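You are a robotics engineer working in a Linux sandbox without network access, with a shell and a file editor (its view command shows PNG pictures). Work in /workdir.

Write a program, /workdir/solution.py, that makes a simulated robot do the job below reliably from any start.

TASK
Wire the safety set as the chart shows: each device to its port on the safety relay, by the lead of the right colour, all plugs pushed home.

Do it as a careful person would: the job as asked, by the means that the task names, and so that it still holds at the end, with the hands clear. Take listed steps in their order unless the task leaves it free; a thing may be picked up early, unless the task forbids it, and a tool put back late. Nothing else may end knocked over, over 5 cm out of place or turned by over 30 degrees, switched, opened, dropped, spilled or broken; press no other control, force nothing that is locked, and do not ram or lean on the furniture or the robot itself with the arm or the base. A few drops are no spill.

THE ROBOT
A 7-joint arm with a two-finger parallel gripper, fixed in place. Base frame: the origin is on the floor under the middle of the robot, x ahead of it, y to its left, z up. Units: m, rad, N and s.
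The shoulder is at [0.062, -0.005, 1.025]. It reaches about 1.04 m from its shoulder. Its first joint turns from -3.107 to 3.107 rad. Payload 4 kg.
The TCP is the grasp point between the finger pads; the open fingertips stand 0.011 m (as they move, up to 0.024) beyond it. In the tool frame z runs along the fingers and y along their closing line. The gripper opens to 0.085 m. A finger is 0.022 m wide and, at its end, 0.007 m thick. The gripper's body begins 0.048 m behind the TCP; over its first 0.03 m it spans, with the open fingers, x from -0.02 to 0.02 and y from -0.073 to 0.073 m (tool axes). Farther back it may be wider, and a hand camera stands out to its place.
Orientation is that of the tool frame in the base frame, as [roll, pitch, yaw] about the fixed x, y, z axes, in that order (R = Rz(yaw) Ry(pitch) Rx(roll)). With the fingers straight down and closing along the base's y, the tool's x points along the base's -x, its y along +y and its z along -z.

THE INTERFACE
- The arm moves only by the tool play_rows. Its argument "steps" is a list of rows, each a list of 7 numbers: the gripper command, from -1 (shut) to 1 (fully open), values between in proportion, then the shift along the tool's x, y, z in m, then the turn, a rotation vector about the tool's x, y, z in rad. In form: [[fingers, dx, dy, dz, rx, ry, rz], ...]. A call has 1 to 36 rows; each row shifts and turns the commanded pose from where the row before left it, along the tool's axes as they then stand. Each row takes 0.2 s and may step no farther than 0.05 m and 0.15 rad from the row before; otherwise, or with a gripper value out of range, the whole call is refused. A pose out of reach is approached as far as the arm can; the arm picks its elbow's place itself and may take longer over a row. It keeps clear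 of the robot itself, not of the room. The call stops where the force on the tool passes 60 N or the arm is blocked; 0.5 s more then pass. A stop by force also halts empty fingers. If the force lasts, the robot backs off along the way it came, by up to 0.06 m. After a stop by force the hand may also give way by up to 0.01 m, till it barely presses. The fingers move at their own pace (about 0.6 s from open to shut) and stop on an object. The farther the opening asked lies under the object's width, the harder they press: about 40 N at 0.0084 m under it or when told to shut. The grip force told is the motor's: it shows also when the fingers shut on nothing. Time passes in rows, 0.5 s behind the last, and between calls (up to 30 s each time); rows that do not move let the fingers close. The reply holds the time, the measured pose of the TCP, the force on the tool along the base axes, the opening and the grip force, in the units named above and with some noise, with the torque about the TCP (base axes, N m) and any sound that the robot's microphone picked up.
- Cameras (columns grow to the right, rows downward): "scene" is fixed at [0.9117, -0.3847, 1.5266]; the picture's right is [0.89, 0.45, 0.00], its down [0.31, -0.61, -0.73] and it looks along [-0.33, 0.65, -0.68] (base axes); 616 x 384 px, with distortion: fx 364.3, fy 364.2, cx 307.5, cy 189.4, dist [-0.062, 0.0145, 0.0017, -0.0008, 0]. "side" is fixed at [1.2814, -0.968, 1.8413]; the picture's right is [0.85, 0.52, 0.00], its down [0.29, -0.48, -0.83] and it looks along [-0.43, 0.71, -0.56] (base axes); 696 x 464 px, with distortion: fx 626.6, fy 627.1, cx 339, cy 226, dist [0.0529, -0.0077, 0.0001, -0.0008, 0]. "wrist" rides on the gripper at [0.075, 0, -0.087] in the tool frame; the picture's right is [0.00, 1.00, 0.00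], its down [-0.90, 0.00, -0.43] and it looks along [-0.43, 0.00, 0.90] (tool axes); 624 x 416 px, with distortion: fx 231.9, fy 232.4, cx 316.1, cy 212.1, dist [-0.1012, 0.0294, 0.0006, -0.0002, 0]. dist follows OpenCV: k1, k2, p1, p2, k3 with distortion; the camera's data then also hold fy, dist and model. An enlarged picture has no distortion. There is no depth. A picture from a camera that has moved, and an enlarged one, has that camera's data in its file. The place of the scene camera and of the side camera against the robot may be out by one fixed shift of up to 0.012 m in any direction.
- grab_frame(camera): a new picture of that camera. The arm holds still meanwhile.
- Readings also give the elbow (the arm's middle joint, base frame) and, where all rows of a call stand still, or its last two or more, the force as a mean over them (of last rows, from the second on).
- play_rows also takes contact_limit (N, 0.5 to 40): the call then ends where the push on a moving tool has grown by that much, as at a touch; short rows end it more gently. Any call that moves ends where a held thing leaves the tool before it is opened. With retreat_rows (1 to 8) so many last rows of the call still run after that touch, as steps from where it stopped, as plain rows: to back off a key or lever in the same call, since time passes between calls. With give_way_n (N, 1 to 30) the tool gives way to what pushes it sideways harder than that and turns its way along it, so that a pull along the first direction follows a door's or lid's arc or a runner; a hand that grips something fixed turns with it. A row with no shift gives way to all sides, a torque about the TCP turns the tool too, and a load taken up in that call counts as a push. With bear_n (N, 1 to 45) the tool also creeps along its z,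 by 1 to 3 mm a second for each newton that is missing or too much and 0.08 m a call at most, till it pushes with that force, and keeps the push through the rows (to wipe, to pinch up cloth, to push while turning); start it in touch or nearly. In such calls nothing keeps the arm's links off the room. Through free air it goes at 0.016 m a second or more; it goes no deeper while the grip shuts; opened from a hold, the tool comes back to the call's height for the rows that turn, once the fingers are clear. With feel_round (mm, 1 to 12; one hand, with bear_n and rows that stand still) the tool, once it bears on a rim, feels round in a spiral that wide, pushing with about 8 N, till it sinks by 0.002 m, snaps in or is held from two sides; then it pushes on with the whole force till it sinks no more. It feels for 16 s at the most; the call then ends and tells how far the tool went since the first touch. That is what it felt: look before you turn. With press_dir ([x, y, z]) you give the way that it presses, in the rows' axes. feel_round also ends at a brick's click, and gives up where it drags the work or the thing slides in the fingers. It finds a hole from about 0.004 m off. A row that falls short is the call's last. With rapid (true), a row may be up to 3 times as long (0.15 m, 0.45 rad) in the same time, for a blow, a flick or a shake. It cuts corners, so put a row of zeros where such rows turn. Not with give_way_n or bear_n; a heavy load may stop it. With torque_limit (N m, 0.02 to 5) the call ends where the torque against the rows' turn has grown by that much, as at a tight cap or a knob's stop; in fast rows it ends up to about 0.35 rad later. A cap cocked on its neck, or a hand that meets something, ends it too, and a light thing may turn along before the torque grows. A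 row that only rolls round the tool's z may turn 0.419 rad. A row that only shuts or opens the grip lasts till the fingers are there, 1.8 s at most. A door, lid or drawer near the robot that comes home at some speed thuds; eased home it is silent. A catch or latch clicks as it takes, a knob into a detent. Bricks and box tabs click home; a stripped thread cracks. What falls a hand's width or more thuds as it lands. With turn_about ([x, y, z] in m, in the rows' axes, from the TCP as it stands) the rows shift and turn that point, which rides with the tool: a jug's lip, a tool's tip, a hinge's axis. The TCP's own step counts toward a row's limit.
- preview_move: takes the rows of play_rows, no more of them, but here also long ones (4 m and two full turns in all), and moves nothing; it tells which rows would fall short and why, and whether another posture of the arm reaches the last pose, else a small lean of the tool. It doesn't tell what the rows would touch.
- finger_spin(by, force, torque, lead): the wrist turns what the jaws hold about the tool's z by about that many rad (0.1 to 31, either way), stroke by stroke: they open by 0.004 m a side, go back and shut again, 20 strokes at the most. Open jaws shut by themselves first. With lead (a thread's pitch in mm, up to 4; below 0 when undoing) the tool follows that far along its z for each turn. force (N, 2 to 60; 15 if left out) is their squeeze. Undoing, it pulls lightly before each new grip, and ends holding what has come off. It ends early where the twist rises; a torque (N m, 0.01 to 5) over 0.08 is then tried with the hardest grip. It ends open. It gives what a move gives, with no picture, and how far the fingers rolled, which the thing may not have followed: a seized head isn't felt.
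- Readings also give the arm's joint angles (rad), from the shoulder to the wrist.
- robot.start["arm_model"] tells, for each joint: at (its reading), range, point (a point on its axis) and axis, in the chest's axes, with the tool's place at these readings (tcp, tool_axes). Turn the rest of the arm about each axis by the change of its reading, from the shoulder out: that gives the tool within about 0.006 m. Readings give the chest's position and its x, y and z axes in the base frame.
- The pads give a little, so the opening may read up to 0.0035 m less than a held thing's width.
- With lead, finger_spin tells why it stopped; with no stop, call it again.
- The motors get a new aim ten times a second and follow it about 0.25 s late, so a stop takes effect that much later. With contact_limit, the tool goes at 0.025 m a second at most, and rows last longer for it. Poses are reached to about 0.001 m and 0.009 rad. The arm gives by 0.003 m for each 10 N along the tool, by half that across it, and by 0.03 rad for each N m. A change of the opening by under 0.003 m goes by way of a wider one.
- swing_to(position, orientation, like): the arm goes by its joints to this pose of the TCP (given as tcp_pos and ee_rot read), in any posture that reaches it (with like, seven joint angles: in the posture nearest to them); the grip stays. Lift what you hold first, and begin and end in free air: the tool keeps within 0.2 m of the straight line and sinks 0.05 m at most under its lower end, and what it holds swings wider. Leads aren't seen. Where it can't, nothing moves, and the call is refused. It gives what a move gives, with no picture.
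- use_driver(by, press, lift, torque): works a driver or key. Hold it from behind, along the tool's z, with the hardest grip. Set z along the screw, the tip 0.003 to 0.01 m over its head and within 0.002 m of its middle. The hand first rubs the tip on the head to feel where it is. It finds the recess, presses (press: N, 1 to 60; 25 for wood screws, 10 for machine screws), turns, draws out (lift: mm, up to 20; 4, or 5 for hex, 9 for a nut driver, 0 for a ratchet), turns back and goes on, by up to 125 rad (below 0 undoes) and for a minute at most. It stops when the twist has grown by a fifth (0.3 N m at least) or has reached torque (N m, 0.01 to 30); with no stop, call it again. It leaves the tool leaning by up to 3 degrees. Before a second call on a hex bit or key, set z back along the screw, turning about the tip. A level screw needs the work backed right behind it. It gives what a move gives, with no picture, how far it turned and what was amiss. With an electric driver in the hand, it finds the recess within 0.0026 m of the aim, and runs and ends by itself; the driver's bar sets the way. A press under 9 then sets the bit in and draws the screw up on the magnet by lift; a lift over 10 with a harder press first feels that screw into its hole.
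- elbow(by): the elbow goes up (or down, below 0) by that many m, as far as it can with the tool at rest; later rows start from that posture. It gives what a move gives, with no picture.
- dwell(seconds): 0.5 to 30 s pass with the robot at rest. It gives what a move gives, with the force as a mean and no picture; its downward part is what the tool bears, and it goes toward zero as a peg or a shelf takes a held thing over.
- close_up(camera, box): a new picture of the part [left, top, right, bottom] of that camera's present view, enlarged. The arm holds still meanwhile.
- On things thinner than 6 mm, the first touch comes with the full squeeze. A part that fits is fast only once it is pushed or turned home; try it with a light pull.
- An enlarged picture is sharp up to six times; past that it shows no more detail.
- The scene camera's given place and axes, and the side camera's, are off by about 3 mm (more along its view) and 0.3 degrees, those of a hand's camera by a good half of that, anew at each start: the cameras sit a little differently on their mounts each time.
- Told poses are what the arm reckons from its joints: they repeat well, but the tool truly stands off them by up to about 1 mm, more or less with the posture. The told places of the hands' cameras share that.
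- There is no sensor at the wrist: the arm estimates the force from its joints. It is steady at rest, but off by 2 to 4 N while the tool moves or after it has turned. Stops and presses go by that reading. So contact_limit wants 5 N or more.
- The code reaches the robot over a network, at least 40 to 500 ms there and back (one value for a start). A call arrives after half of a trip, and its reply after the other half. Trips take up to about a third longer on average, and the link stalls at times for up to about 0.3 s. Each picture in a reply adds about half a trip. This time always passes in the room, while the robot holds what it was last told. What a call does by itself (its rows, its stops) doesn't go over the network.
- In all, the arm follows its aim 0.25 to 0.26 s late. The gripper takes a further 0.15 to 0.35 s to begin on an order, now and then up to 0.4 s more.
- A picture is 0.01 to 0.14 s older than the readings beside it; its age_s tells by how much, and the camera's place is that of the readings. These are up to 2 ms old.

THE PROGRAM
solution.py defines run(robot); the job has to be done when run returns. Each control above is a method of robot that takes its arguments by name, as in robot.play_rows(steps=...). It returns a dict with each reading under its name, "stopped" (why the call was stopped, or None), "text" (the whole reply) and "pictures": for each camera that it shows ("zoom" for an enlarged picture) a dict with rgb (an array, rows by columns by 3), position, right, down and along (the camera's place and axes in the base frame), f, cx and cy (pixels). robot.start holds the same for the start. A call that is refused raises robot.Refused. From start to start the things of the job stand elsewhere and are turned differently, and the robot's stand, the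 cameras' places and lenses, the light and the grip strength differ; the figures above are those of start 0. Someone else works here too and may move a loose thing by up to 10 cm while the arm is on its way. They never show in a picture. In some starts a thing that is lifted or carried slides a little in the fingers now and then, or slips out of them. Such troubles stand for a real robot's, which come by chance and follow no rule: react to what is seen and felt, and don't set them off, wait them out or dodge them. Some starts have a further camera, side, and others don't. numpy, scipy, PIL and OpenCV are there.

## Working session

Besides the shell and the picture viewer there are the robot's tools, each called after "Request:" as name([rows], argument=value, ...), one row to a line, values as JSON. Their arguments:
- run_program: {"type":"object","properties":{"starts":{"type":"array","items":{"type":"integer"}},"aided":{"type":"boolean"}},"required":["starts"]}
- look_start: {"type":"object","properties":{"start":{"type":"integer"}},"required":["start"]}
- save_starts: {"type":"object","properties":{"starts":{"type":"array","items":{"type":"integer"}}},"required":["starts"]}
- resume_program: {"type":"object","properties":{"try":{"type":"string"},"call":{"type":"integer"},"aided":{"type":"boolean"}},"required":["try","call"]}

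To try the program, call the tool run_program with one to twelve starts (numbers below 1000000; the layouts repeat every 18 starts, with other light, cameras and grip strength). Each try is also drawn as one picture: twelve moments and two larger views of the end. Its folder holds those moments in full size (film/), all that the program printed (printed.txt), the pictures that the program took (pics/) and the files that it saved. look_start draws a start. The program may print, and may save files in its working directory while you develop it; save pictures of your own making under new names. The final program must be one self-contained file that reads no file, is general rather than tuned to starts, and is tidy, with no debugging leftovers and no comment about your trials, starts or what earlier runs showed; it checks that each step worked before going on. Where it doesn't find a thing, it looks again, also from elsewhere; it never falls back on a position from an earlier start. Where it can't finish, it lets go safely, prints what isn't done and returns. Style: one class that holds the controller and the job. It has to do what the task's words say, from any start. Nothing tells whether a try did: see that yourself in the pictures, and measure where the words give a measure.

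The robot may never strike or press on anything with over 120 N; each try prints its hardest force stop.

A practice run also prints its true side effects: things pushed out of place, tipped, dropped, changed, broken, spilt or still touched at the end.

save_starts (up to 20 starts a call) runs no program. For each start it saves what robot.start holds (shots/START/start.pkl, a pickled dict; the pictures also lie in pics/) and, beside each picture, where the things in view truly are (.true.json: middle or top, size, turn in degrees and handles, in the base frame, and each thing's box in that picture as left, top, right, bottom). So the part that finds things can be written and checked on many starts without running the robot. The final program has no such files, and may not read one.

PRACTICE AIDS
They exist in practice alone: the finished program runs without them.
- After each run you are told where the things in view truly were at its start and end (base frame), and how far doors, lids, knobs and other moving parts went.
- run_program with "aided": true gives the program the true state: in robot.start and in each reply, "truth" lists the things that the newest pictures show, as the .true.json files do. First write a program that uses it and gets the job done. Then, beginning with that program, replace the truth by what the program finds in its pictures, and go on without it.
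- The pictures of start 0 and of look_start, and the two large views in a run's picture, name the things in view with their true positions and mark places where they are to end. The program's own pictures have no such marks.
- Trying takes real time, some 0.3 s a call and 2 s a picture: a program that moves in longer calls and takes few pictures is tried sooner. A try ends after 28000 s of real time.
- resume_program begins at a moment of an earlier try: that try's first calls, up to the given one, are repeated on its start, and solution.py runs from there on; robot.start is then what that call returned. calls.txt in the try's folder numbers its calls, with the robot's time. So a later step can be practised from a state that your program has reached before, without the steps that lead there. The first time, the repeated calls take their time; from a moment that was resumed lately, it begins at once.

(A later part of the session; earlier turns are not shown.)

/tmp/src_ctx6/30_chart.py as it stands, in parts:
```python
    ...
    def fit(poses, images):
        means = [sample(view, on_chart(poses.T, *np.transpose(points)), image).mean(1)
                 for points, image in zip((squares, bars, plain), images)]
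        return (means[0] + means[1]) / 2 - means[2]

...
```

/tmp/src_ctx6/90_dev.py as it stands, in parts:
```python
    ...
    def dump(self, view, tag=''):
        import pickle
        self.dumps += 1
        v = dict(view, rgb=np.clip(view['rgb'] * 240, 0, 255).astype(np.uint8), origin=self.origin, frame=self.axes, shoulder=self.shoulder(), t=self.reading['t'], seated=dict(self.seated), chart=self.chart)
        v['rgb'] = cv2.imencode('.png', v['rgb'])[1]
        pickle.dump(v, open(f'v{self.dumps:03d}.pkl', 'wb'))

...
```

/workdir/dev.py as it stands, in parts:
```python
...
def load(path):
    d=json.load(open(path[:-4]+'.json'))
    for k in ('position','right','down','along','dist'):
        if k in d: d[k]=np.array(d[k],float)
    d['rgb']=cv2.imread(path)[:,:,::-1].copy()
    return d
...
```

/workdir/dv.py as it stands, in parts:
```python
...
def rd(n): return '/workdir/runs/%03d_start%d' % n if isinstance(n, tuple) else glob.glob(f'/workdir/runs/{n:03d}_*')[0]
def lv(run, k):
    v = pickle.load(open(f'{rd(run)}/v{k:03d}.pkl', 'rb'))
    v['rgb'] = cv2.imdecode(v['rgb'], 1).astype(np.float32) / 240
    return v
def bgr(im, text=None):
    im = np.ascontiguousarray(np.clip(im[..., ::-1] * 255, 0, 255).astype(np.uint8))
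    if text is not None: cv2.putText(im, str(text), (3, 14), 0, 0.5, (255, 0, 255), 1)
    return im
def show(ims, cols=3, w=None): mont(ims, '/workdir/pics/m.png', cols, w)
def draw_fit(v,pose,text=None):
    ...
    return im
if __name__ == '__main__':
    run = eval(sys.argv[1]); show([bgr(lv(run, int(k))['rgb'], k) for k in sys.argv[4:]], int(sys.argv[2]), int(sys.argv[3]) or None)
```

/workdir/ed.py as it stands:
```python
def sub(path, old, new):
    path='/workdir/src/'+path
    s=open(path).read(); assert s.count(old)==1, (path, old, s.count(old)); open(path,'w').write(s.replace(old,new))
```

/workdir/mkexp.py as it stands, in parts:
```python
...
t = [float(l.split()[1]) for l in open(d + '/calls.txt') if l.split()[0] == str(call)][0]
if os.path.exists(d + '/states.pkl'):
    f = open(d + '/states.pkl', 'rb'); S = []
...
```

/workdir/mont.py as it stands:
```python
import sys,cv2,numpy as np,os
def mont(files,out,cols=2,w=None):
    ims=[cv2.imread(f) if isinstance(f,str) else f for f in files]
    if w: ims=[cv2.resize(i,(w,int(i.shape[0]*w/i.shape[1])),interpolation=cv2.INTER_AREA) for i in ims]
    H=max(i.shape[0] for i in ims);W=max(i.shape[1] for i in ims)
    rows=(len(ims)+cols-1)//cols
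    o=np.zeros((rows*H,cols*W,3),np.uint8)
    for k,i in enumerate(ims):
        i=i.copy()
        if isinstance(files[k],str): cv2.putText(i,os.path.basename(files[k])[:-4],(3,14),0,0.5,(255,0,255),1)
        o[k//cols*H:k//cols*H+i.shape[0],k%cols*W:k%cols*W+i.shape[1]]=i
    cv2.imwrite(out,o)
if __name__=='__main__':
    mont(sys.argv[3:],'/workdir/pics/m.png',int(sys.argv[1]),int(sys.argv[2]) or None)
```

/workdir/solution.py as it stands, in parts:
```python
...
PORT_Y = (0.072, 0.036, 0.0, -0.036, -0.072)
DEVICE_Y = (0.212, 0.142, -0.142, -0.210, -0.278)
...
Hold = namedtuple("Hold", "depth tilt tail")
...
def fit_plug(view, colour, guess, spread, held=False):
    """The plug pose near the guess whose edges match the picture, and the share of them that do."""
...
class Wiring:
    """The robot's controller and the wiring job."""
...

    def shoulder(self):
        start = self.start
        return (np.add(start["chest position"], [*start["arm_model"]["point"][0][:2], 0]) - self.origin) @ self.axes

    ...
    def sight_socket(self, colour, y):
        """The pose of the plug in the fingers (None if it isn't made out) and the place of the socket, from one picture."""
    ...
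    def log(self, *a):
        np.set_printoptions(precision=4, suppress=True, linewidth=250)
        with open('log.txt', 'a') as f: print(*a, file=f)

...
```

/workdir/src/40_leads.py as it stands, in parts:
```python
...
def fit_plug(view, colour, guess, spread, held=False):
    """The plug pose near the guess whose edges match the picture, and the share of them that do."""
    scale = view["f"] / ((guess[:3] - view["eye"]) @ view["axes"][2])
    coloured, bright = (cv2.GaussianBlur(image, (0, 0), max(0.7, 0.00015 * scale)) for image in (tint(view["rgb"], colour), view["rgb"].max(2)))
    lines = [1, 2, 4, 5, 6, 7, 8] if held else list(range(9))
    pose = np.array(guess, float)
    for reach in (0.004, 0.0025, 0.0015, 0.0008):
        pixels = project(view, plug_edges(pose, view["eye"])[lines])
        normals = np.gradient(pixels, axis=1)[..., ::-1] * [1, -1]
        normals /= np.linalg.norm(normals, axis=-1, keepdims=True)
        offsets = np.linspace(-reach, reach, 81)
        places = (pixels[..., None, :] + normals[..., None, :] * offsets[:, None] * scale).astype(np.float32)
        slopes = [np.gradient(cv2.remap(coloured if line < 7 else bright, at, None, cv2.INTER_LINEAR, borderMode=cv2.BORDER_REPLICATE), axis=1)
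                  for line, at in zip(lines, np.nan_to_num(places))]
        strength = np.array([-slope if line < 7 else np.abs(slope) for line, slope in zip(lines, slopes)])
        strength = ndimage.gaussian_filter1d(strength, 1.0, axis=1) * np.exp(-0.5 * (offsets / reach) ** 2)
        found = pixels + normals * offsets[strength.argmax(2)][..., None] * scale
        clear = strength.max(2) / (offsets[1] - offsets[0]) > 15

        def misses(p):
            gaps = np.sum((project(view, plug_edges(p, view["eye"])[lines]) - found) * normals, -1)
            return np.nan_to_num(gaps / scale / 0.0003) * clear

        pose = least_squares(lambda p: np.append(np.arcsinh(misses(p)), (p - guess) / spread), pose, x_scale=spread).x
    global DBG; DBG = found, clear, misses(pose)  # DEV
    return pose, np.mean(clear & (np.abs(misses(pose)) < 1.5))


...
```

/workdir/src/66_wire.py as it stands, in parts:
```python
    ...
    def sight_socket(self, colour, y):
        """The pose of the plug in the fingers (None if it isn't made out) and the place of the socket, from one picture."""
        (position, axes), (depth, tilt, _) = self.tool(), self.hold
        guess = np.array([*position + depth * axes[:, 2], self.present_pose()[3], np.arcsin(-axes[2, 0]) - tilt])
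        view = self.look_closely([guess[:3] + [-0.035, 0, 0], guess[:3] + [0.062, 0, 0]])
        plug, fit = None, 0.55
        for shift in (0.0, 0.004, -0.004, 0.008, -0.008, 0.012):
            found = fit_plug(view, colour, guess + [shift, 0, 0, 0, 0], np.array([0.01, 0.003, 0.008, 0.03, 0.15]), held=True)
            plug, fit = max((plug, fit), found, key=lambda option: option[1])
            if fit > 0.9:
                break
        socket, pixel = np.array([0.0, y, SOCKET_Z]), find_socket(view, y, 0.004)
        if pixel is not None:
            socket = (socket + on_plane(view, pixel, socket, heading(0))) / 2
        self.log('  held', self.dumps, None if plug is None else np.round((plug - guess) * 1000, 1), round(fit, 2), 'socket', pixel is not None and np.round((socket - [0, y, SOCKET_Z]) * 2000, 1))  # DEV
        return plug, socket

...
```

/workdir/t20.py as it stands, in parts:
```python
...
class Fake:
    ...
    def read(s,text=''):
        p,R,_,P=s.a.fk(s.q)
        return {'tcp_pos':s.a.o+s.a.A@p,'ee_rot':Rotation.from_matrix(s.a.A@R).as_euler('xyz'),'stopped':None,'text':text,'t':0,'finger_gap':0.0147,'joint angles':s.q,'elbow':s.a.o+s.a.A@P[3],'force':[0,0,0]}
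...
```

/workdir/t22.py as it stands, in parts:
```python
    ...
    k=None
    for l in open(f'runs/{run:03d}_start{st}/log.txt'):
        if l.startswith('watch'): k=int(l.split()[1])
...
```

```bash
cd /workdir && cat > t23.py <<'EOF'
# replays sight_socket on 'held' views:  t23.py "(run,start)" k...
from dv import *
import solution
def states(run):
    out=[]
    with open(rd(run)+'/states.pkl','rb') as f:
        try:
            while 1: out.append(pickle.load(f))
        except EOFError: pass
    return out
def replay(run,k,S=None):
    v=lv(run,k); S=S or states(run); s=[s for t,s in S if t<=v['t']][-1]
    L=open(rd(run)+'/log.txt').read().split('\n'); i=[i for i,l in enumerate(L) if l.startswith(f'  held {k} ')][0]
    c=[l.split()[2] for l in L[:i] if l.startswith(('first','second'))][-1]
    w=Wiring.__new__(Wiring); w.hold=Hold(*s['hold']); w.tool=lambda:v['tool']; w.look_closely=lambda p:v; w.shoulder=lambda:v['shoulder']; w.dumps=k
    out=[]; w.log=lambda *a:out.append(a)
    y=min(PORT_Y+DEVICE_Y,key=lambda y:abs(y-v['tool'][0][1]))
    plug,sock=w.sight_socket(c,y)
    return v,c,plug,out[0],L[i],L[i:i+12]
if __name__=='__main__':
    run=eval(sys.argv[1]); ims=[]
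    for k in map(int,sys.argv[2:]):
        v,c,plug,o,_,_=replay(run,k); print(*o)
        if plug is not None: fit_plug(v,c,plug,np.array([0.01,0.003,0.008,0.03,0.15]),held=True)
        ims.append((draw_fit(v,plug,k) if plug is not None else bgr(v['rgb'],k))[:,130:500])
    show(ims,5)
EOF
python3 t23.py "(23,36)" 43 44 78 91 104
```

```text
  held 43 [  3.2  -0.3  -2.   -0.2 177.9] 0.86 socket [0.  0.7 0. ]
  held 44 [ 1.2 -0.2  1.1 -0.3  9.9] 1.0 socket [0.  0.5 0.3]
  held 78 [  4.   -0.6  -2.1  11.4 168.2] 0.83 socket [0.  0.5 0.5]
  held 91 [ -3.7  -0.6   3.3  -2.5 -81.2] 0.97 socket False
  held 104 [  0.2  -0.6   2.2  -9.3 -85.8] 0.98 socket [0.  0.3 0. ]
```

View /workdir/pics/m.png

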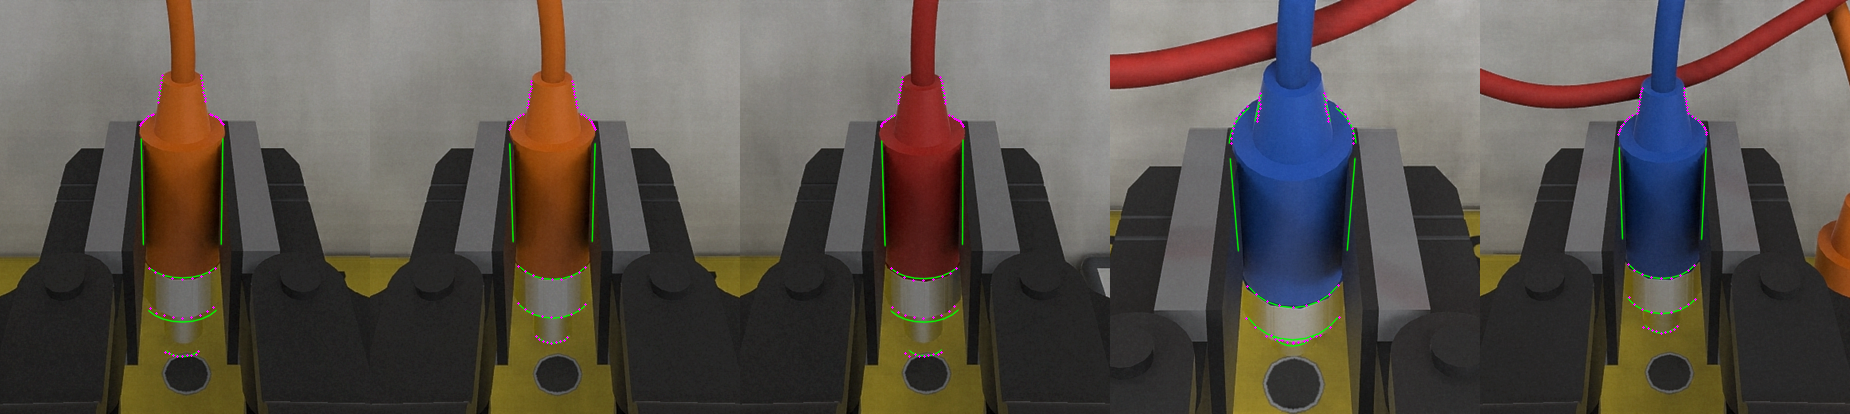

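```bash
cd /workdir && cat > /tmp/e.py <<'EOF'
import sys; sys.path.insert(0,'/workdir')
from ed import sub
sub('40_leads.py','''    lines = [1, 2, 4, 5, 6, 7, 8] if held else list(range(9))
    pose = np.array(guess, float)
    for reach in (0.004, 0.0025, 0.0015, 0.0008):
''','''    pose = np.array(guess, float)
    for reach in (0.004, 0.0025, 0.0015, 0.0008):
        # Fingers hide the sides of a held plug; its faint tip is only sought once the rest is placed.
        lines = [1, 2, 4, 5, 6, 7] + [0, 3] * (not held) + [8] * (reach < 0.002)
''')
EOF
python3 /tmp/e.py && ./build.sh && cat > t24.py <<'EOF'
from t23 import *
from multiprocessing import Pool
import re
def job(run):
    S=states(run); rows=[]
    for l in open(rd(run)+'/log.txt'):
        if l.startswith('  held'):
            k=int(l.split()[1]); v,c,plug,o,old,nxt=replay(run,k,S)
            tilt=[s for t,s in S if t<=v['t']][-1]['hold'][1]
            push=[x.split() for x in nxt if x.startswith('  push')]; push=(float(push[0][4]),push[0][5]=='True') if push else (99,False)
            m=re.search(r'\[(.*?)\] (\S+)',old); od=np.array(m[1].split(),float) if 'None' not in old else np.full(5,np.nan)
            rows.append((run[1],k,c,tilt,od,o[2] if o[2] is not None else np.full(5,np.nan),o[3],push))
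    return rows
if __name__=='__main__':
    R=sum(Pool(4).map(job,eval(sys.argv[1])),[]); pickle.dump(R,open('/tmp/held.pkl','wb'))
    ok=np.array([r[5] for r in R if r[3]==0 and r[7][0]<1.3]); print(len(R),'upright ok',len(ok),np.nanmean(ok,0).round(1),np.nanstd(ok,0).round(1))
    for r in R:
        if r[3]>0 or r[7][0]>1.3 or not np.abs((r[4]-r[5])/[1,1,1,30,40]).max()<1: print(*r[:4],r[4][[0,2,4]],r[5][[0,2,4]],r[6],r[7])
EOF
python3 t24.py "[(23,36),(23,38),(23,39),(23,44)]+[(22,s) for s in (22,23,24,25,28,32,34)]" | sed 's/  */ /g'
```

```text
173 upright ok 145 [ 0.3 0.2 0.3 -0.4 7.8] [ 1.6 0.6 0.8 4.8 22.4]
36 43 orange 0.0 [ 3.3 -2.1 176.8] [ 1.4 0.8 12.9] 0.98 (9.3, False)
36 78 red 0.0 [ 4.1 -2.2 167.6] [ 1.9 1.2 -2.8] 1.0 (8.6, False)
36 91 blue 0.3 [ -3.9 3.4 -83.4] [ 1. -0.8 36.4] 0.95 (6.6, False)
36 92 blue 0.3 [ -4. 3.5 -80.4] [ 1.2 -1. 51.6] 0.98 (4.0, True)
36 93 blue 0.3 [ -3.9 2.9 -90.7] [ -3.7 2.8 -89.6] 0.97 (14.6, False)
38 87 yellow 0.2 [ 0.7 0.8 52.6] [ 0.6 0.9 51.8] 1.0 (-0.8, True)
39 55 red 0.3 [ 1. 0.4 13. ] [ 0.9 0.5 12.8] 0.95 (2.9, False)
39 56 red 0.3 [ 1. -0.5 41.3] [ 1. -0.5 41.5] 0.94 (-0.8, True)
39 80 blue 0.1 [ 0.2 -0.4 17.5] [ 0.2 -0.5 20.1] 0.98 (-1.4, True)
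39 99 blue 0.0 [ 15.2 1.5 -398.1] [ 19.3 -5.6 -267.6] 0.81 (99, False)
39 118 yellow 0.1 [-0.4 0.4 3.4] [-0.4 0.4 3.3] 1.0 (-0.6, True)
44 69 blue 0.3 [ 0.4 0.2 25.9] [ 0.4 0.2 26.4] 0.9 (-0.5, True)
44 89 green 0.4 [-1.2 0.3 12.1] [-1.3 0.4 12.2] 0.94 (-0.4, True)
22 60 red 0.0 [-0.2 -0.4 66.9] [-0.2 -0.4 67.2] 1.0 (11.2, False)
22 101 yellow 0.1 [ 0.6 -0.4 69. ] [ 0.6 -0.4 67.7] 1.0 (-0.1, True)
22 130 green 0.3 [ 0.5 0.4 23. ] [ 11. -8.1 388.4] 0.92 (2.6, False)
22 131 green 0.3 [ 0.7 0.1 -4.3] [ 1. -0.2 1.9] 0.9 (0.2, True)
23 88 blue 0.3 [ 0.7 0.2 23. ] [ 0.9 0.1 25.6] 0.97 (-0.6, True)
24 106 blue 0.1 [ 3.4 -3.3 182.2] [ 0.7 0.1 14.4] 1.0 (2.4, False)
24 134 yellow 0.4 [-0.7 1.2 10.9] [ 4.3 -2.3 129.6] 0.9 (0.5, True)
24 170 green 0.2 [ 2.8 -3.2 143.1] [-1.1 0.8 -5.7] 0.98 (1.7, False)
25 86 blue 0.2 [-0.2 0.6 7.8] [-0.1 0.5 9.3] 0.97 (-0.4, True)
25 101 blue 0.3 [-2.3 0.4 32.9] [-2.4 0.4 29.5] 0.97 (-0.5, True)
25 109 yellow 0.4 [-1. 0.9 16.7] [-0.7 0.8 22.9] 0.92 (2.7, False)
25 110 yellow 0.4 [ 1.1 -0.8 68.8] [ 1.3 -0.8 64.8] 0.92 (-1.4, True)
28 71 red 0.3 [ 1.1 0.9 14.2] [ 10.7 -7.3 397.9] 0.92 (-0.4, True)
32 90 orange 0.0 [ 6.9 -2. 101.5] [ 6. -0.5 21.6] 0.81 (1.9, False)
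34 99 red 0.1 [-2.2 0.4 21.4] [-2.1 0.2 23.4] 1.0 (-0.4, True)
```

```bash
cd /workdir && cat > /tmp/e.py <<'EOF'
import sys; sys.path.insert(0,'/workdir')
from ed import sub
sub('40_leads.py','''np.append(np.arcsinh(misses(p)), (p - guess) / spread), pose''','''np.append(np.arcsinh(misses(p)), 2 * np.arcsinh((p - guess) / spread / 2)), pose''')
sub('66_wire.py','np.array([0.01, 0.003, 0.008, 0.03, 0.15])','np.array([0.01, 0.003, 0.0006, 0.03, 0.015])')
EOF
python3 /tmp/e.py && ./build.sh && python3 t24.py "[(23,36),(23,38),(23,39),(23,44)]+[(22,s) for s in (22,23,24,25,28,32,34)]" | sed 's/  */ /g'
```

```text
173 upright ok 145 [ 0.3 0.2 0.2 -0.4 8. ] [ 1.6 0.6 0.4 5. 17.2]
36 43 orange 0.0 [ 3.3 -2.1 176.8] [ 1.5 0.8 14.2] 0.98 (9.3, False)
36 78 red 0.0 [ 4.1 -2.2 167.6] [2. 0.9 2.3] 1.0 (8.6, False)
36 91 blue 0.3 [ -3.9 3.4 -83.4] [ 0.1 -0.1 20.3] 0.98 (6.6, False)
36 92 blue 0.3 [ -4. 3.5 -80.4] [-0. 0. 21.3] 0.94 (4.0, True)
36 93 blue 0.3 [ -3.9 2.9 -90.7] [ -0.9 0.3 -25. ] 0.9 (14.6, False)
36 104 blue 0.0 [ 0.2 2.2 -84.1] [ 1.5 0.3 -34.6] 0.97 (0.2, True)
38 87 yellow 0.2 [ 0.7 0.8 52.6] [ 0.8 0.7 53.9] 1.0 (-0.8, True)
39 55 red 0.3 [ 1. 0.4 13. ] [ 1.1 0.4 13.4] 0.94 (2.9, False)
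39 56 red 0.3 [ 1. -0.5 41.3] [ 0.4 0. 31.4] 0.94 (-0.8, True)
39 80 blue 0.1 [ 0.2 -0.4 17.5] [-0. -0.1 12.2] 1.0 (-1.4, True)
39 99 blue 0.0 [ 15.2 1.5 -398.1] [ 18. -0.7 -21.3] 0.9 (99, False)
39 118 yellow 0.1 [-0.4 0.4 3.4] [-0.3 0.3 4.8] 1.0 (-0.6, True)
39 152 green 0.0 [ 7. -1.8 50.3] [ 6.1 -0.5 19. ] 0.92 (-1.3, True)
44 69 blue 0.3 [ 0.4 0.2 25.9] [ 0.3 0.3 22. ] 0.9 (-0.5, True)
44 79 blue 0.0 [ 7.4 -1.8 59.7] [ 6.4 -0.3 17. ] 0.9 (-1.3, True)
44 89 green 0.4 [-1.2 0.3 12.1] [-1.2 0.3 11.6] 0.97 (-0.4, True)
22 60 red 0.0 [-0.2 -0.4 66.9] [-0.5 0.1 53.8] 1.0 (11.2, False)
22 101 yellow 0.1 [ 0.6 -0.4 69. ] [ 0.2 0.1 56.7] 1.0 (-0.1, True)
22 130 green 0.3 [ 0.5 0.4 23. ] [ 0.6 0.4 21.1] 0.97 (2.6, False)
22 131 green 0.3 [ 0.7 0.1 -4.3] [ 0.8 0. -0.2] 0.92 (0.2, True)
22 136 green 0.0 [ 1. -2.4 38.9] [ 0.3 -1.3 19.2] 1.0 (-0.5, True)
23 88 blue 0.3 [ 0.7 0.2 23. ] [ 0.6 0.3 20. ] 0.97 (-0.6, True)
24 106 blue 0.1 [ 3.4 -3.3 182.2] [ 0.6 0.2 10.5] 1.0 (2.4, False)
24 134 yellow 0.4 [-0.7 1.2 10.9] [-0.2 0.8 15.4] 0.9 (0.5, True)
24 170 green 0.2 [ 2.8 -3.2 143.1] [-0.7 0.4 1.6] 0.98 (1.7, False)
24 174 green 0.0 [ 0.2 -1.8 36.2] [-0.4 -0.8 14.5] 1.0 (-0.8, True)
25 86 blue 0.2 [-0.2 0.6 7.8] [ 0. 0.4 10.9] 0.97 (-0.4, True)
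25 101 blue 0.3 [-2.3 0.4 32.9] [-2.3 0.4 29.4] 0.97 (-0.5, True)
25 109 yellow 0.4 [-1. 0.9 16.7] [-0.5 0.6 19.8] 0.87 (2.7, False)
25 110 yellow 0.4 [ 1.1 -0.8 68.8] [-0.4 0.4 34.4] 0.86 (-1.4, True)
28 71 red 0.3 [ 1.1 0.9 14.2] [ 1.4 0.6 16.8] 0.98 (-0.4, True)
32 90 orange 0.0 [ 6.9 -2. 101.5] [ 5.8 -0.1 12.1] 0.81 (1.9, False)
34 99 red 0.1 [-2.2 0.4 21.4] [-2.2 0.4 18.7] 1.0 (-0.4, True)
```

Request:
run_program(starts=[37,45,47,48,49,51,53,62], aided=true)

```text
start 37: the program ran to its end; ended at 901 s after 447 calls; force stops 0; side effects: none; picture: runs/024_start37/film.png
truly, at the start (base frame, m): yellow lead middle [0.418, -0.279, 0.743]; yellow plug middle [0.531, -0.274, 0.748], turned -102.0 degrees; yellow plug middle [0.52, -0.328, 0.748], turned -102.0 degrees; blue lead middle [0.379, 0.488, 0.743]; blue plug middle [0.493, 0.485, 0.748], turned -106.0 degrees; blue plug middle [0.477, 0.431, 0.748], turned -106.0 degrees; red lead middle [0.53, 0.399, 0.743]; red plug middle [0.644, 0.425, 0.748], turned -103.0 degrees; red plug middle [0.631, 0.371, 0.748], turned -103.0 degrees; orange lead middle [0.388, 0.098, 0.743]; orange plug middle [0.397, 0.293, 0.748], turned 172.0 degrees; orange plug middle [0.382, -0.098, 0.748], turned 3.0 degrees; green lead middle [0.445, -0.492, 0.743]; green plug middle [0.535, -0.423, 0.748], turned -67.0 degrees; green plug middle [0.557, -0.474, 0.748], turned -67.0 degrees
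truly, at the end (base frame, m): yellow lead middle [0.384, 0.186, 0.76]; yellow plug middle [0.483, 0.275, 0.778], turned -90.0 degrees; yellow plug middle [0.483, 0.099, 0.778], turned -90.0 degrees; blue lead middle [0.385, 0.107, 0.778]; blue plug middle [0.483, 0.027, 0.778], turned 90.0 degrees; blue plug middle [0.483, 0.205, 0.778], turned -90.0 degrees; red lead middle [0.396, 0.017, 0.758]; red plug middle [0.483, 0.135, 0.778], turned -90.0 degrees; red plug middle [0.483, -0.079, 0.778], turned -90.0 degrees; orange lead middle [0.395, -0.031, 0.756]; orange plug middle [0.483, 0.063, 0.778], turned -89.0 degrees; orange plug middle [0.483, -0.147, 0.778], turned 91.0 degrees; green lead middle [0.389, -0.113, 0.76]; green plug middle [0.483, -0.009, 0.778], turned -90.0 degrees; green plug middle [0.483, -0.215, 0.778], turned -90.0 degrees; wiring chart middle [0.777, -0.079, 0.873], turned -94.0 degrees
All leads are wired and pushed home.

start 45: the program ran to its end; ended at 1320 s after 626 calls; force stops 0; side effects: none; picture: runs/024_start45/film.png
truly, at the start (base frame, m): yellow lead middle [0.588, -0.383, 0.743]; yellow plug middle [0.703, -0.387, 0.748], turned -111.0 degrees; yellow plug middle [0.684, -0.438, 0.748], turned -111.0 degrees; blue lead middle [0.442, 0.413, 0.743]; blue plug middle [0.551, 0.442, 0.748], turned -84.0 degrees; blue plug middle [0.552, 0.389, 0.748], turned -92.0 degrees; red lead middle [0.482, 0.314, 0.743]; red plug middle [0.596, 0.304, 0.748], turned -105.0 degrees; red plug middle [0.576, 0.253, 0.748], turned -111.0 degrees; orange lead middle [0.372, -0.006, 0.743]; orange plug middle [0.377, 0.189, 0.748], turned 174.0 degrees; orange plug middle [0.37, -0.202, 0.748],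 turned 4.0 degrees; green lead middle [0.365, -0.497, 0.743]; green plug middle [0.478, -0.482, 0.748], turned -97.0 degrees; green plug middle [0.471, -0.537, 0.748], turned -97.0 degrees; wiring chart middle [0.736, 0.029, 0.873], turned -93.0 degrees
truly, at the end (base frame, m): yellow lead middle [0.38, 0.07, 0.751]; yellow plug middle [0.473, 0.179, 0.748], turned -63.0 degrees; yellow plug middle [0.483, -0.001, 0.778], turned -90.0 degrees; blue lead middle [0.384, 0.013, 0.759]; blue plug middle [0.483, 0.105, 0.778], turned -89.0 degrees; blue plug middle [0.483, -0.073, 0.778], turned -90.0 degrees; red lead middle [0.392, -0.072, 0.757]; red plug middle [0.483, 0.035, 0.778], turned -90.0 degrees; red plug middle [0.483, -0.179, 0.778], turned -90.0 degrees; orange lead middle [0.392, -0.143, 0.756]; orange plug middle [0.483, -0.037, 0.778], turned -89.0 degrees; orange plug middle [0.483, -0.247, 0.778], turned 90.0 degrees; green lead middle [0.388, -0.211, 0.76]; green plug middle [0.483, -0.109, 0.778], turned -90.0 degrees; green plug middle [0.483, -0.315, 0.778], turned -90.0 degrees; wiring chart middle [0.736, 0.029, 0.873], turned -93.0 degrees
Not wired: yellow

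start 47: the program ran to its end; ended at 1027 s after 523 calls; force stops 0; side effects: none; picture: runs/024_start47/film.png
truly, at the start (base frame, m): yellow lead middle [0.551, -0.478, 0.743]; yellow plug middle [0.666, -0.469, 0.748], turned -105.0 degrees; yellow plug middle [0.652, -0.522, 0.748], turned -105.0 degrees; blue lead middle [0.452, 0.354, 0.743]; blue plug middle [0.564, 0.339, 0.748], turned -111.0 degrees; blue plug middle [0.544, 0.288, 0.748], turned -111.0 degrees; red lead middle [0.581, 0.152, 0.743]; red plug middle [0.66, 0.227, 0.748], turned -55.0 degrees; red plug middle [0.692, 0.182, 0.748], turned -55.0 degrees; orange lead middle [0.377, -0.098, 0.743]; orange plug middle [0.39, 0.098, 0.748], turned 171.0 degrees; orange plug middle [0.367, -0.293, 0.748], turned 2.0 degrees; green lead middle [0.349, -0.611, 0.743]; green plug middle [0.454, -0.57, 0.748], turned -83.0 degrees; green plug middle [0.461, -0.625, 0.748], turned -83.0 degrees
truly, at the end (base frame, m): yellow lead middle [0.384, -0.019, 0.761]; yellow plug middle [0.483, 0.075, 0.778], turned -90.0 degrees; yellow plug middle [0.482, -0.101, 0.778], turned -90.0 degrees; blue lead middle [0.384, -0.085, 0.758]; blue plug middle [0.483, 0.005, 0.778], turned -90.0 degrees; blue plug middle [0.483, -0.173, 0.778], turned -90.0 degrees; red lead middle [0.392, -0.169, 0.756]; red plug middle [0.483, -0.065, 0.778], turned -90.0 degrees; red plug middle [0.483, -0.279, 0.778], turned -91.0 degrees; orange lead middle [0.394, -0.243, 0.755]; orange plug middle [0.483, -0.347, 0.778], turned 90.0 degrees; orange plug middle [0.483, -0.137, 0.778], turned -90.0 degrees; green lead middle [0.398, -0.322, 0.759]; green plug middle [0.483, -0.415,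 0.778], turned -90.0 degrees; green plug middle [0.483, -0.209, 0.778], turned -90.0 degrees; wiring chart middle [0.792, -0.159, 0.873], turned -107.0 degrees
All leads are wired and pushed home.

start 48: the program ran to its end; ended at 1136 s after 563 calls; force stops 0; side effects: none; picture: runs/024_start48/film.png
truly, at the start (base frame, m): yellow lead middle [0.624, 0.196, 0.743]; yellow plug middle [0.699, 0.281, 0.748], turned -56.0 degrees; yellow plug middle [0.73, 0.235, 0.748], turned -56.0 degrees; blue lead middle [-0.006, 0.674, 0.743]; blue plug middle [0.036, 0.779, 0.748], turned -36.0 degrees; blue plug middle [0.081, 0.747, 0.748], turned -36.0 degrees; red lead middle [0.192, 0.714, 0.743]; red plug middle [0.225, 0.823, 0.748], turned -31.0 degrees; red plug middle [0.272, 0.794, 0.748], turned -31.0 degrees; orange lead middle [0.3, 0.425, 0.743]; orange plug middle [0.193, 0.589, 0.748], turned -152.0 degrees; orange plug middle [0.41, 0.263, 0.748], turned 39.0 degrees; green lead middle [0.723, 0.093, 0.743]; green plug middle [0.772, 0.196, 0.748], turned -40.0 degrees; green plug middle [0.815, 0.161, 0.748], turned -40.0 degrees
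truly, at the end (base frame, m): yellow lead middle [0.21, 0.474, 0.76]; yellow plug middle [0.218, 0.607, 0.778], turned -45.0 degrees; yellow plug middle [0.342, 0.482, 0.778], turned -45.0 degrees; blue lead middle [0.258, 0.426, 0.759]; blue plug middle [0.267, 0.557, 0.778], turned -45.0 degrees; blue plug middle [0.393, 0.431, 0.778], turned -45.0 degrees; red lead middle [0.326, 0.369, 0.772]; red plug middle [0.468, 0.356, 0.778], turned -45.0 degrees; red plug middle [0.317, 0.508, 0.779], turned -42.0 degrees; orange lead middle [0.379, 0.318, 0.756]; orange plug middle [0.368, 0.457, 0.778], turned 89.0 degrees; orange plug middle [0.516, 0.308, 0.778], turned 136.0 degrees; green lead middle [0.424, 0.268, 0.758]; green plug middle [0.419, 0.406, 0.778], turned -45.0 degrees; green plug middle [0.564, 0.26, 0.778], turned -45.0 degrees; wiring chart middle [0.715, 0.562, 0.873], turned -28.0 degrees
All leads are wired and pushed home.

start 49: the program ran to its end; ended at 871 s after 446 calls; force stops 0; side effects: none; picture: runs/024_start49/film.png
truly, at the start (base frame, m): yellow lead middle [0.666, 0.196, 0.743]; yellow plug middle [0.752, 0.272, 0.748], turned -67.0 degrees; yellow plug middle [0.773, 0.222, 0.748], turned -67.0 degrees; blue lead middle [0.127, 0.766, 0.743]; blue plug middle [0.202, 0.851, 0.748], turned -56.0 degrees; blue plug middle [0.233, 0.805, 0.748], turned -56.0 degrees; red lead middle [0.151, 0.551, 0.743]; red plug middle [0.158, 0.664, 0.748], turned -18.0 degrees; red plug middle [0.211, 0.647, 0.748], turned -18.0 degrees; orange lead middle [0.311, 0.333, 0.743]; orange plug middle [0.149, 0.443, 0.748], turned -129.0 degrees; orange plug middle [0.474, 0.224, 0.748], turned 61.0 degrees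; green lead middle [0.686, -0.05, 0.743]; green plug middle [0.71, 0.061, 0.748], turned -27.0 degrees; green plug middle [0.76, 0.036, 0.748], turned -27.0 degrees; wiring chart middle [0.528, 0.609, 0.873], turned -48.0 degrees
truly, at the end (base frame, m): yellow lead middle [0.214, 0.401, 0.76]; yellow plug middle [0.218, 0.536, 0.778], turned -45.0 degrees; yellow plug middle [0.342, 0.412, 0.778], turned -45.0 degrees; blue lead middle [0.261, 0.361, 0.764]; blue plug middle [0.393, 0.361, 0.778], turned 135.0 degrees; blue plug middle [0.267, 0.487, 0.778], turned -45.0 degrees; red lead middle [0.328, 0.297, 0.757]; red plug middle [0.317, 0.437, 0.778], turned -45.0 degrees; red plug middle [0.468, 0.286, 0.778], turned -45.0 degrees; orange lead middle [0.378, 0.248, 0.757]; orange plug middle [0.368, 0.386, 0.778], turned 135.0 degrees; orange plug middle [0.516, 0.238, 0.778], turned 147.0 degrees; green lead middle [0.423, 0.197, 0.76]; green plug middle [0.419, 0.335, 0.778], turned -45.0 degrees; green plug middle [0.564, 0.189, 0.778], turned -45.0 degrees; wiring chart middle [0.528, 0.609, 0.873], turned -48.0 degrees
All leads are wired and pushed home.

start 51: the program ran to its end; ended at 846 s after 410 calls; force stops 0; side effects: none; picture: runs/024_start51/film.png
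truly, at the start (base frame, m): yellow lead middle [0.769, 0.214, 0.745]; yellow plug middle [0.755, 0.321, 0.748], turned -47.0 degrees; yellow plug middle [0.793, 0.281, 0.748], turned -47.0 degrees; blue lead middle [0.146, 0.703, 0.743]; blue plug middle [0.251, 0.746, 0.748], turned -82.0 degrees; blue plug middle [0.259, 0.691, 0.748], turned -82.0 degrees; red lead middle [0.279, 0.628, 0.743]; red plug middle [0.352, 0.713, 0.748], turned -55.0 degrees; red plug middle [0.384, 0.668, 0.748], turned -55.0 degrees; orange lead middle [0.467, 0.245, 0.743]; orange plug middle [0.313, 0.366, 0.748], turned -133.0 degrees; orange plug middle [0.623, 0.127, 0.748], turned 58.0 degrees; green lead middle [0.735, -0.039, 0.743]; green plug middle [0.821, 0.035, 0.748], turned -64.0 degrees; green plug middle [0.846, -0.015, 0.748], turned -64.0 degrees
truly, at the end (base frame, m): yellow lead middle [0.367, 0.396, 0.802]; yellow plug middle [0.324, 0.501, 0.778], turned -45.0 degrees; yellow plug middle [0.448, 0.376, 0.778], turned 135.0 degrees; blue lead middle [0.367, 0.317, 0.759]; blue plug middle [0.373, 0.451, 0.778], turned -45.0 degrees; blue plug middle [0.499, 0.325, 0.778], turned -45.0 degrees; red lead middle [0.434, 0.26, 0.758]; red plug middle [0.423, 0.402, 0.778], turned -45.0 degrees; red plug middle [0.574, 0.25, 0.778], turned -45.0 degrees; orange lead middle [0.485, 0.211, 0.756]; orange plug middle [0.622, 0.202, 0.778], turned 134.0 degrees; orange plug middle [0.474, 0.351, 0.778], turned 135.0 degrees; green lead middle [0.529, 0.163, 0.759]; green plug middle [0.525, 0.3, 0.778], turned -45.0 degrees; green plug middle [0.67, 0.154, 0.778], turned -45.0 degrees
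All leads are wired and pushed home.

start 53: the program ran to its end; ended at 701 s after 367 calls; force stops 0; side effects: none; picture: runs/024_start53/film.png
truly, at the start (base frame, m): yellow lead middle [0.556, -0.387, 0.743]; yellow plug middle [0.669, -0.386, 0.748], turned -104.0 degrees; yellow plug middle [0.656, -0.439, 0.748], turned -104.0 degrees; blue lead middle [0.571, 0.364, 0.743]; blue plug middle [0.667, 0.423, 0.748], turned -73.0 degrees; blue plug middle [0.684, 0.37, 0.748], turned -73.0 degrees; red lead middle [0.577, 0.289, 0.743]; red plug middle [0.687, 0.317, 0.748], turned -90.0 degrees; red plug middle [0.686, 0.261, 0.748], turned -91.0 degrees; orange lead middle [0.386, -0.035, 0.743]; orange plug middle [0.445, 0.152, 0.748], turned 158.0 degrees; orange plug middle [0.33, -0.222, 0.748], turned -12.0 degrees; green lead middle [0.517, -0.5, 0.743]; green plug middle [0.624, -0.536, 0.748], turned -123.0 degrees; green plug middle [0.594, -0.582, 0.748], turned -123.0 degrees
truly, at the end (base frame, m): yellow lead middle [0.383, 0.084, 0.76]; yellow plug middle [0.482, 0.175, 0.778], turned -90.0 degrees; yellow plug middle [0.483, -0.001, 0.778], turned -90.0 degrees; blue lead middle [0.384, 0.015, 0.758]; blue plug middle [0.483, 0.105, 0.778], turned -90.0 degrees; blue plug middle [0.483, -0.073, 0.778], turned -90.0 degrees; red lead middle [0.392, -0.073, 0.757]; red plug middle [0.483, 0.035, 0.778], turned -90.0 degrees; red plug middle [0.483, -0.179, 0.778], turned -90.0 degrees; orange lead middle [0.392, -0.143, 0.757]; orange plug middle [0.483, -0.247, 0.778], turned 90.0 degrees; orange plug middle [0.483, -0.037, 0.778], turned 92.0 degrees; green lead middle [0.388, -0.211, 0.76]; green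 plug middle [0.483, -0.109, 0.778], turned -90.0 degrees; green plug middle [0.482, -0.315, 0.778], turned -89.0 degrees; wiring chart middle [0.789, -0.096, 0.873], turned -89.0 degrees
All leads are wired and pushed home.

start 62: the program ran to its end; ended at 1992 s after 1077 calls; force stops 0; side effects: none; picture: runs/024_start62/film.png
truly, at the start (base frame, m): yellow lead middle [0.801, 0.065, 0.743]; yellow plug middle [0.795, 0.178, 0.748], turned -12.0 degrees; yellow plug middle [0.849, 0.167, 0.748], turned -12.0 degrees; blue lead middle [0.199, 0.694, 0.743]; blue plug middle [0.265, 0.786, 0.748], turned -50.0 degrees; blue plug middle [0.301, 0.743, 0.748], turned -50.0 degrees; red lead middle [0.363, 0.568, 0.747]; red plug middle [0.399, 0.605, 0.748], turned -8.0 degrees; red plug middle [0.454, 0.597, 0.748], turned -8.0 degrees; orange lead middle [0.398, 0.266, 0.743]; orange plug middle [0.258, 0.403, 0.748], turned -139.0 degrees; orange plug middle [0.54, 0.131, 0.748], turned 51.0 degrees; green lead middle [0.805, -0.013, 0.745]; green plug middle [0.875, 0.076, 0.748], turned -53.0 degrees; green plug middle [0.91, 0.032, 0.748], turned -52.0 degrees
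truly, at the end (base frame, m): yellow lead middle [0.587, 0.865, 0.563]; yellow plug middle [0.598, 0.857, 0.372], turned -18.0 degrees; yellow plug middle [0.602, 0.868, 0.758], turned 157.0 degrees; blue lead middle [0.334, 0.281, 0.757]; blue plug middle [0.338, 0.416, 0.778], turned -44.0 degrees; blue plug middle [0.464, 0.29, 0.778], turned -45.0 degrees; red lead middle [0.377, 0.204, 0.752]; red plug middle [0.539, 0.215, 0.778], turned 135.0 degrees; red plug middle [0.274, 0.312, 0.748], turned 160.0 degrees; orange lead middle [0.451, 0.177, 0.757]; orange plug middle [0.438, 0.315, 0.778], turned 134.0 degrees; orange plug middle [0.586, 0.167, 0.778], turned -47.0 degrees; green lead middle [0.498, 0.13, 0.759]; green plug middle [0.635, 0.119, 0.778], turned -45.0 degrees; green plug middle [0.489, 0.265, 0.778], turned -45.0 degrees; wiring chart middle [0.697, 0.471, 0.873], turned -52.0 degrees
Not wired: yellow, red
```

```bash
cd /workdir; cat > L <<'EOF'
#!/bin/bash
python3 lg.py "$@" | sed -E 's/ elbow ([0-9.-]*) ([0-9.-]*)//g; s/ !![0-9]+ +stopped in row [0-9]*: the force on the tool changed by as much as was asked; the commanded po?/ TOUCH/g; s/ o28//g; s/ t0\.0//g; s/np.int64//g; s/(~[0-9.]+ ){3,}(~[0-9.]+ ~[0-9.]+)/~~ \2/g; s/ insp#[0-9]+ [a-z]+ [0-9.-]+ out1\.[0-9] fit(0\.[89][0-9]*|1.0)//g' | cut -c1-${W:-300}
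EOF
chmod +x L; for s in 45 62; do echo "== $s"; ./L 24 $s; done
```

```text
== 45
 TOUCH rack 22 [0.5 0.8 0. ] 0.0047 mount [0.4 1. 1.5] [0.4 0.4 0.6 0.4 0. 0.2 0.4 0.5 0.5 0.2 0.5 0.4 0.2  [[0.0, 0.0, 0.77, 0.0, 0.0], [0.0, 0.0, 0.0, 0.0, 0.92], [1.0, 0.0, 0.0, 0.0, 0.0], [0.0, 1.0, 0.0,  [[0.49, 0.98, 0.65, 0.56, 0.53], [0.78, 0.46, 0.52, 0.99, 0.41], [0.99, 0.44, 0.6, 0.68, 0.
120 orange: pick(-0.13,-0.16,-1.6 c0.1) #30 first(-0.1 -0.21 1.0 0.0) push-0.3
197 orange: pick(-0.22,0.07,1.8 c-1.0) not there 40 [-0.2255 0.0805 0.0078 1.9484 0. ]
233 orange: pick(-0.22,0.08,1.9 c-0.1) #48 second(0.0) push-0.6
303 red: pick(0.09,0.34,-0.3 c-0.9) #58 first(-0.1 0.072 -1.0 0.84) push-0.7
387 red: NOGRIP pull(0.072) !!409  heard: pop first(-0.14 0.072 -1.0 0.87) push-0.5
466 red: pick(-0.13,-0.21,-1.3 o2 c1.0) #81 second(-0.142) push-0.7
526 blue: pick(0.06,0.42,0.0 c1.0) #91 first(-0.1 -0.036 1.0 0.0) push-0.3
594 blue: pick(-0.07,0.14,0.7 cable0.059 c0.0) ~8.4 ~14.4 second(0.142) push-1.2
654 yellow: pick(0.18,-0.40,-0.4 t0.2 c0.7) #111 first(-0.1 0.036 1.0 0.0) push-0.6
720 yellow: pick(-0.09,0.18,0.4 cable0.144 c0.0) ~~ ~14.9 ~15.1 second(0.212) held#120 [ 17.3 0.6 -0.2 -19.4 -225. ] 0.71 push-4.1(no snap) insp#121 yellow 0.212 out-23.3 fit0.51 insp#122 yellow 0.212 out-8.5 fit0.51
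794 yellow: NOGRIP pull(0.212)
819 yellow: NOGRIP pull(0.212)
843 green: pick(-0.03,-0.44,-0.1 c-1.0) #134 first(-0.1 -0.072 -1.0 0.0) push-1.0
900 green: pick(-0.09,-0.23,5.8 cable0.149 c0.0) ~~ ~7.2 ~14.4 second(-0.278) push-1.1
965 yellow: NOGRIP pull(0.212)
983 yellow: NOGRIP pull(0.212)
997 yellow: NOGRIP pull(0.212)
1010 yellow: NOGRIP pull(0.212)
1023 yellow: NOGRIP pull(0.212)
1036 yellow: NOGRIP pull(0.212)
1049 yellow: NOGRIP pull(0.212)
1063 yellow: NOGRIP pull(0.212)
1076 yellow: NOGRIP pull(0.212)
1089 yellow: NOGRIP pull(0.212)
1102 yellow: NOGRIP pull(0.212)
1116 yellow: NOGRIP pull(0.212)
1129 yellow: NOGRIP pull(0.212)
1142 yellow: NOGRIP pull(0.212)
1155 yellow: NOGRIP pull(0.212)
1168 yellow: NOGRIP pull(0.212)
1182 yellow: NOGRIP pull(0.212)
1195 yellow: NOGRIP pull(0.212)
1208 yellow: NOGRIP pull(0.212)
1221 yellow: NOGRIP pull(0.212)
1235 yellow: NOGRIP pull(0.212)
1248 yellow: NOGRIP pull(0.212)
1261 yellow: NOGRIP pull(0.212)
1275 yellow: NOGRIP pull(0.212)
1288 yellow: NOGRIP pull(0.212)
1301 yellow: NOGRIP pull(0.212) END 1319.5 ['yellow'] {'orange': (1), 'red': (1), 'blue': (0), 'yellow': np.
== 62
 TOUCH
86 orange: pick(-0.08,0.19,1.6 c-0.1) #28 first(-0.11 0.0 -1.0 0.04) push-0.8
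150 orange: pick(-0.14,-0.31,-1.4 c1.0) #38 second(-0.21) push-0.5
201 red: pick(0.07,0.27,4.6 t0.15 cable-0.192 c0.0) park([-0.1 0.35] 1.57 0.41)
257 red: pick(-0.09,0.19,0.3 c1.0) not there 58 [-0.1063 0.1879 0.0078 -2.5716 0. ]
287 red: pick(-0.09,0.19,0.3 c1.0) not there 68 [-0.1067 0.1882 0.0078 -2.5716 0. ]
316 blue: pick(0.19,0.40,-0.1 t0.2 c1.0) #78 fit0.8 first(-0.1 -0.036 1.0 1.0) push-0.2
383 blue: pick(-0.13,0.14,1.2 cable0.124 c0.0) ~~ ~8.5 ~21.3 missed
441 blue: pick(-0.15,0.11,0.9 cable0.059 c0.0) ~6.7 ~14.7 second(0.142) push-1.1
494 yellow: pick(0.07,-0.39,-2.7 cable-0.069 c0.0) park([-0.1 0.41] 2.75 1.06) slide#111yellow:[0.0053,-0.0035]
552 yellow: pick(0.06,0.26,4.7 o38 t0.45 cable-0.192 c0.0) not there 112 None slide#115yellow:[0.0072,-0.0017]
570 yellow: NOGRIP
588 green: pick(0.12,-0.48,-0.2 t0.4 c-1.0) #125 first(-0.1 -0.072 -1.0 0.0) TOUCH push6.4(no snap) push6.0(no snap) TOUCH push7.6(no snap) park([-0.1 -0.52] 4.71 1.9)
700 green: pick(-0.11,-0.53,-1.5 c0.7) #138 first(-0.1 -0.278 1.0 1.0) push-1.2
763 green: pick(-0.14,-0.04,1.8 cable0.084 c0.0) ~~ ~2.5 ~2.7 missed
839 green: pick(-0.10,-0.10,2.4 cable0.139 c0.0) ~~ ~2.0 ~2.0 missed
920 green: pick(-0.13,0.03,1.7 o24 c-0.5) #164 second(-0.072) push-0.6
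971 red: pick(-0.09,0.22,1.1 c0.6) not there 174 [-0.1427 0.2284 0.0078 2.2884 0. ]
992 red: pick(-0.10,0.21,-2.5 c-0.5) not there 182 [-0.1578 0.24 0.0078 2.6284 0. ]
1028 red: pick(-0.15,0.24,2.3 c-0.8) #190 first(-0.1 0.072 -1.0 1.0) push-0.5
1088 red: pick(-0.06,-0.14,4.9 cable0.119 c0.0) missed
1115 yellow: NOGRIP
1147 yellow: NOGRIP
1180 yellow: NOGRIP
1214 red: NOGRIP pull(0.072) !!1233  heard: pop first(-0.14 -0.142 1.0 1.18) push-0.9
1272 red: NOGRIP pull(-0.142) !!1293  heard: pop first(-0.14 0.072 -1.0 1.38) push-0.4
1330 red: NOGRIP pull(0.072) !!1349  heard: pop first(-0.14 -0.142 1.0 1.63) push-0.3
1391 yellow: NOGRIP
1424 yellow: NOGRIP
1456 yellow: NOGRIP
1488 red: NOGRIP pull(-0.142) !!1509  heard: pop first(-0.14 0.072 -1.0 1.83) push-0.6
1548 red: NOGRIP pull(0.072) !!1566  heard: pop first(-0.14 -0.142 1.0 2.07) push-0.3
1604 red: NOGRIP pull(-0.142) !!1622  heard: pop first(-0.14 0.072 -1.0 2.19) push-0.5
1661 yellow: NOGRIP
1693 yellow: NOGRIP
1726 yellow: NOGRIP
1758 red: NOGRIP pull(0.072) !!1777  heard: pop first(-0.14 -0.142 1.0 2.46) push-0.2
1815 red: NOGRIP pull(-0.142) !!1833  heard: pop first(-0.14 0.072 -1.0 2.63) push-0.5
1872 red: NOGRIP pull(0.072) !!1891  heard: pop first(-0.14 -0.142 1.0 2.9) push-0.3
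1929 yellow: NOGRIP
1961 yellow: NOGRIP END 1992.2 ['yellow', 'red'] {'orange': (0), 'red': (15), 'blue': (1), 'yell
```

```bash
cd /workdir && for s in 37 47 48 49 51 53; do echo "== $s"; W=230 ./L 24 $s | grep -vE '^[0-9]+ [a-z]+: pick\([^)]*\) (#[0-9]+|[~0-9. ]*) (first|second)\([^)]*\) push-?[01]\.[0-9]( END.*)?$' | grep -v '^ TOUCH\|^$'; done
```

```text
== 37
359 blue: pick(-0.07,0.43,2.7 cable-0.059 c0.0) park([-0.1 0.41] 2.75 0.8) slide#71blue:[0.0068,0.0005]
414 blue: pick(0.08,0.42,1.4 o38 cable0.059 c0.0) not there 72 [ 0.1231 0.3605 0.0021 -2.4791 0. ] slide#75blue:[0.0073,0.0123]
427 blue: pick(0.20,0.52,0.8 o38 t0.45 cable0.069 c0.0) not there 76 [ 0.1968 0.4734 0.0021 -3.0176 0. ]
696 blue: pick(0.26,0.39,0.8 t0.4 c1.0) #120 fit0.59 first(-0.1 -0.036 1.0 0.16) park([-0.1 -0.52] 4.71 1.96)
== 47
91 orange: pick(-0.11,0.23,1.5 c0.1) #28 first(-0.1 -0.21 1.0 0.0) park([-0.1 -0.25] 4.71 0.36)
247 orange: NOGRIP pull(0.0) !!266  heard: pop first(-0.1 0.0 -1.0 0.73) push-0.7
703 green: pick(-0.09,-0.47,6.1 cable0.059 c0.0) park([-0.1 -0.46] 3.53 0.85) slide#123green:[0.0047,0.0041]
752 green: pick(0.06,-0.38,1.8 o38 cable0.085 c0.0) missed
779 green: pick(0.02,-0.38,1.6 cable0.064 c0.0) park([-0.1 -0.46] 3.53 0.86)
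837 green: pick(-0.15,-0.47,0.6 c-1.0) #136
855 green: pick(0.17,-0.33,0.4 t0.3 c-0.9) #142 fit0.73 first(-0.1 -0.072 -1.0 0.0) push-0.8
909 green: NOGRIP pull(-0.072) !!927  heard: pop first(-0.1 -0.072 -1.0 0.45) push-0.6
959 green: pick(-0.21,-0.36,-2.6 c-1.0) #153 second(-0.278) push-1.2 insp#158 green -0.278 out-1.9 fit0.89 END 1026.5 [] {'orange': (2), 'red': (0), 'blue': (0), 'yellow': (0)
== 48
312 red: NOGRIP pull(0.072) !!331  heard: pop first(-0.14 0.072 -1.0 0.79) push0.1
381 red: NOGRIP pull(0.072) !!401  heard: pop first(-0.1 -0.142 1.0 1.0) push0.4
453 red: NOGRIP pull(-0.142) !!472  heard: pop first(-0.14 0.072 -1.0 1.22) push-0.8
827 green: NOGRIP pull(-0.072) !!844  heard: pop first(-0.1 -0.072 -1.0 0.45) push-0.3
876 green: NOGRIP pull(-0.072) !!894  heard: pop first(-0.1 -0.072 -1.0 0.9) push-0.1
967 red: NOGRIP pull(0.072) !!987  heard: pop first(-0.1 0.072 -1.0 2.35) push0.1
1019 red: NOGRIP pull(0.072) !!1040  heard: pop first(-0.1 -0.142 1.0 2.45) push-0.3
== 49
275 red: NOGRIP pull(0.072) !!293  heard: pop first(-0.14 0.072 -1.0 0.71) push0.8
411 blue: pick(0.04,0.42,2.9 cable-0.139 c0.0) park([-0.1 0.44] 2.75 0.82)
532 blue: NOGRIP pull(-0.036) !!551  heard: pop first(-0.1 -0.036 1.0 0.45) push-0.3
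== 51
291 red: NOGRIP pull(-0.142) !!309  heard: pop first(-0.1 -0.142 1.0 0.45) push-0.8
545 yellow: pick(0.10,-0.37,0.6 t0.6 cable0.192 c0.0) park([-0.1 0.41] 2.75 1.01)
720 green: pick(0.00,-0.47,-0.3 t0.2 c-1.0) #117 fit0.77 first(-0.1 -0.072 -1.0 0.0) push-0.3
== 53
449 yellow: pick(0.15,-0.40,-0.3 t0.1 c0.9) #84 fit0.69 first(-0.1 0.036 1.0 0.0) push0.0
```

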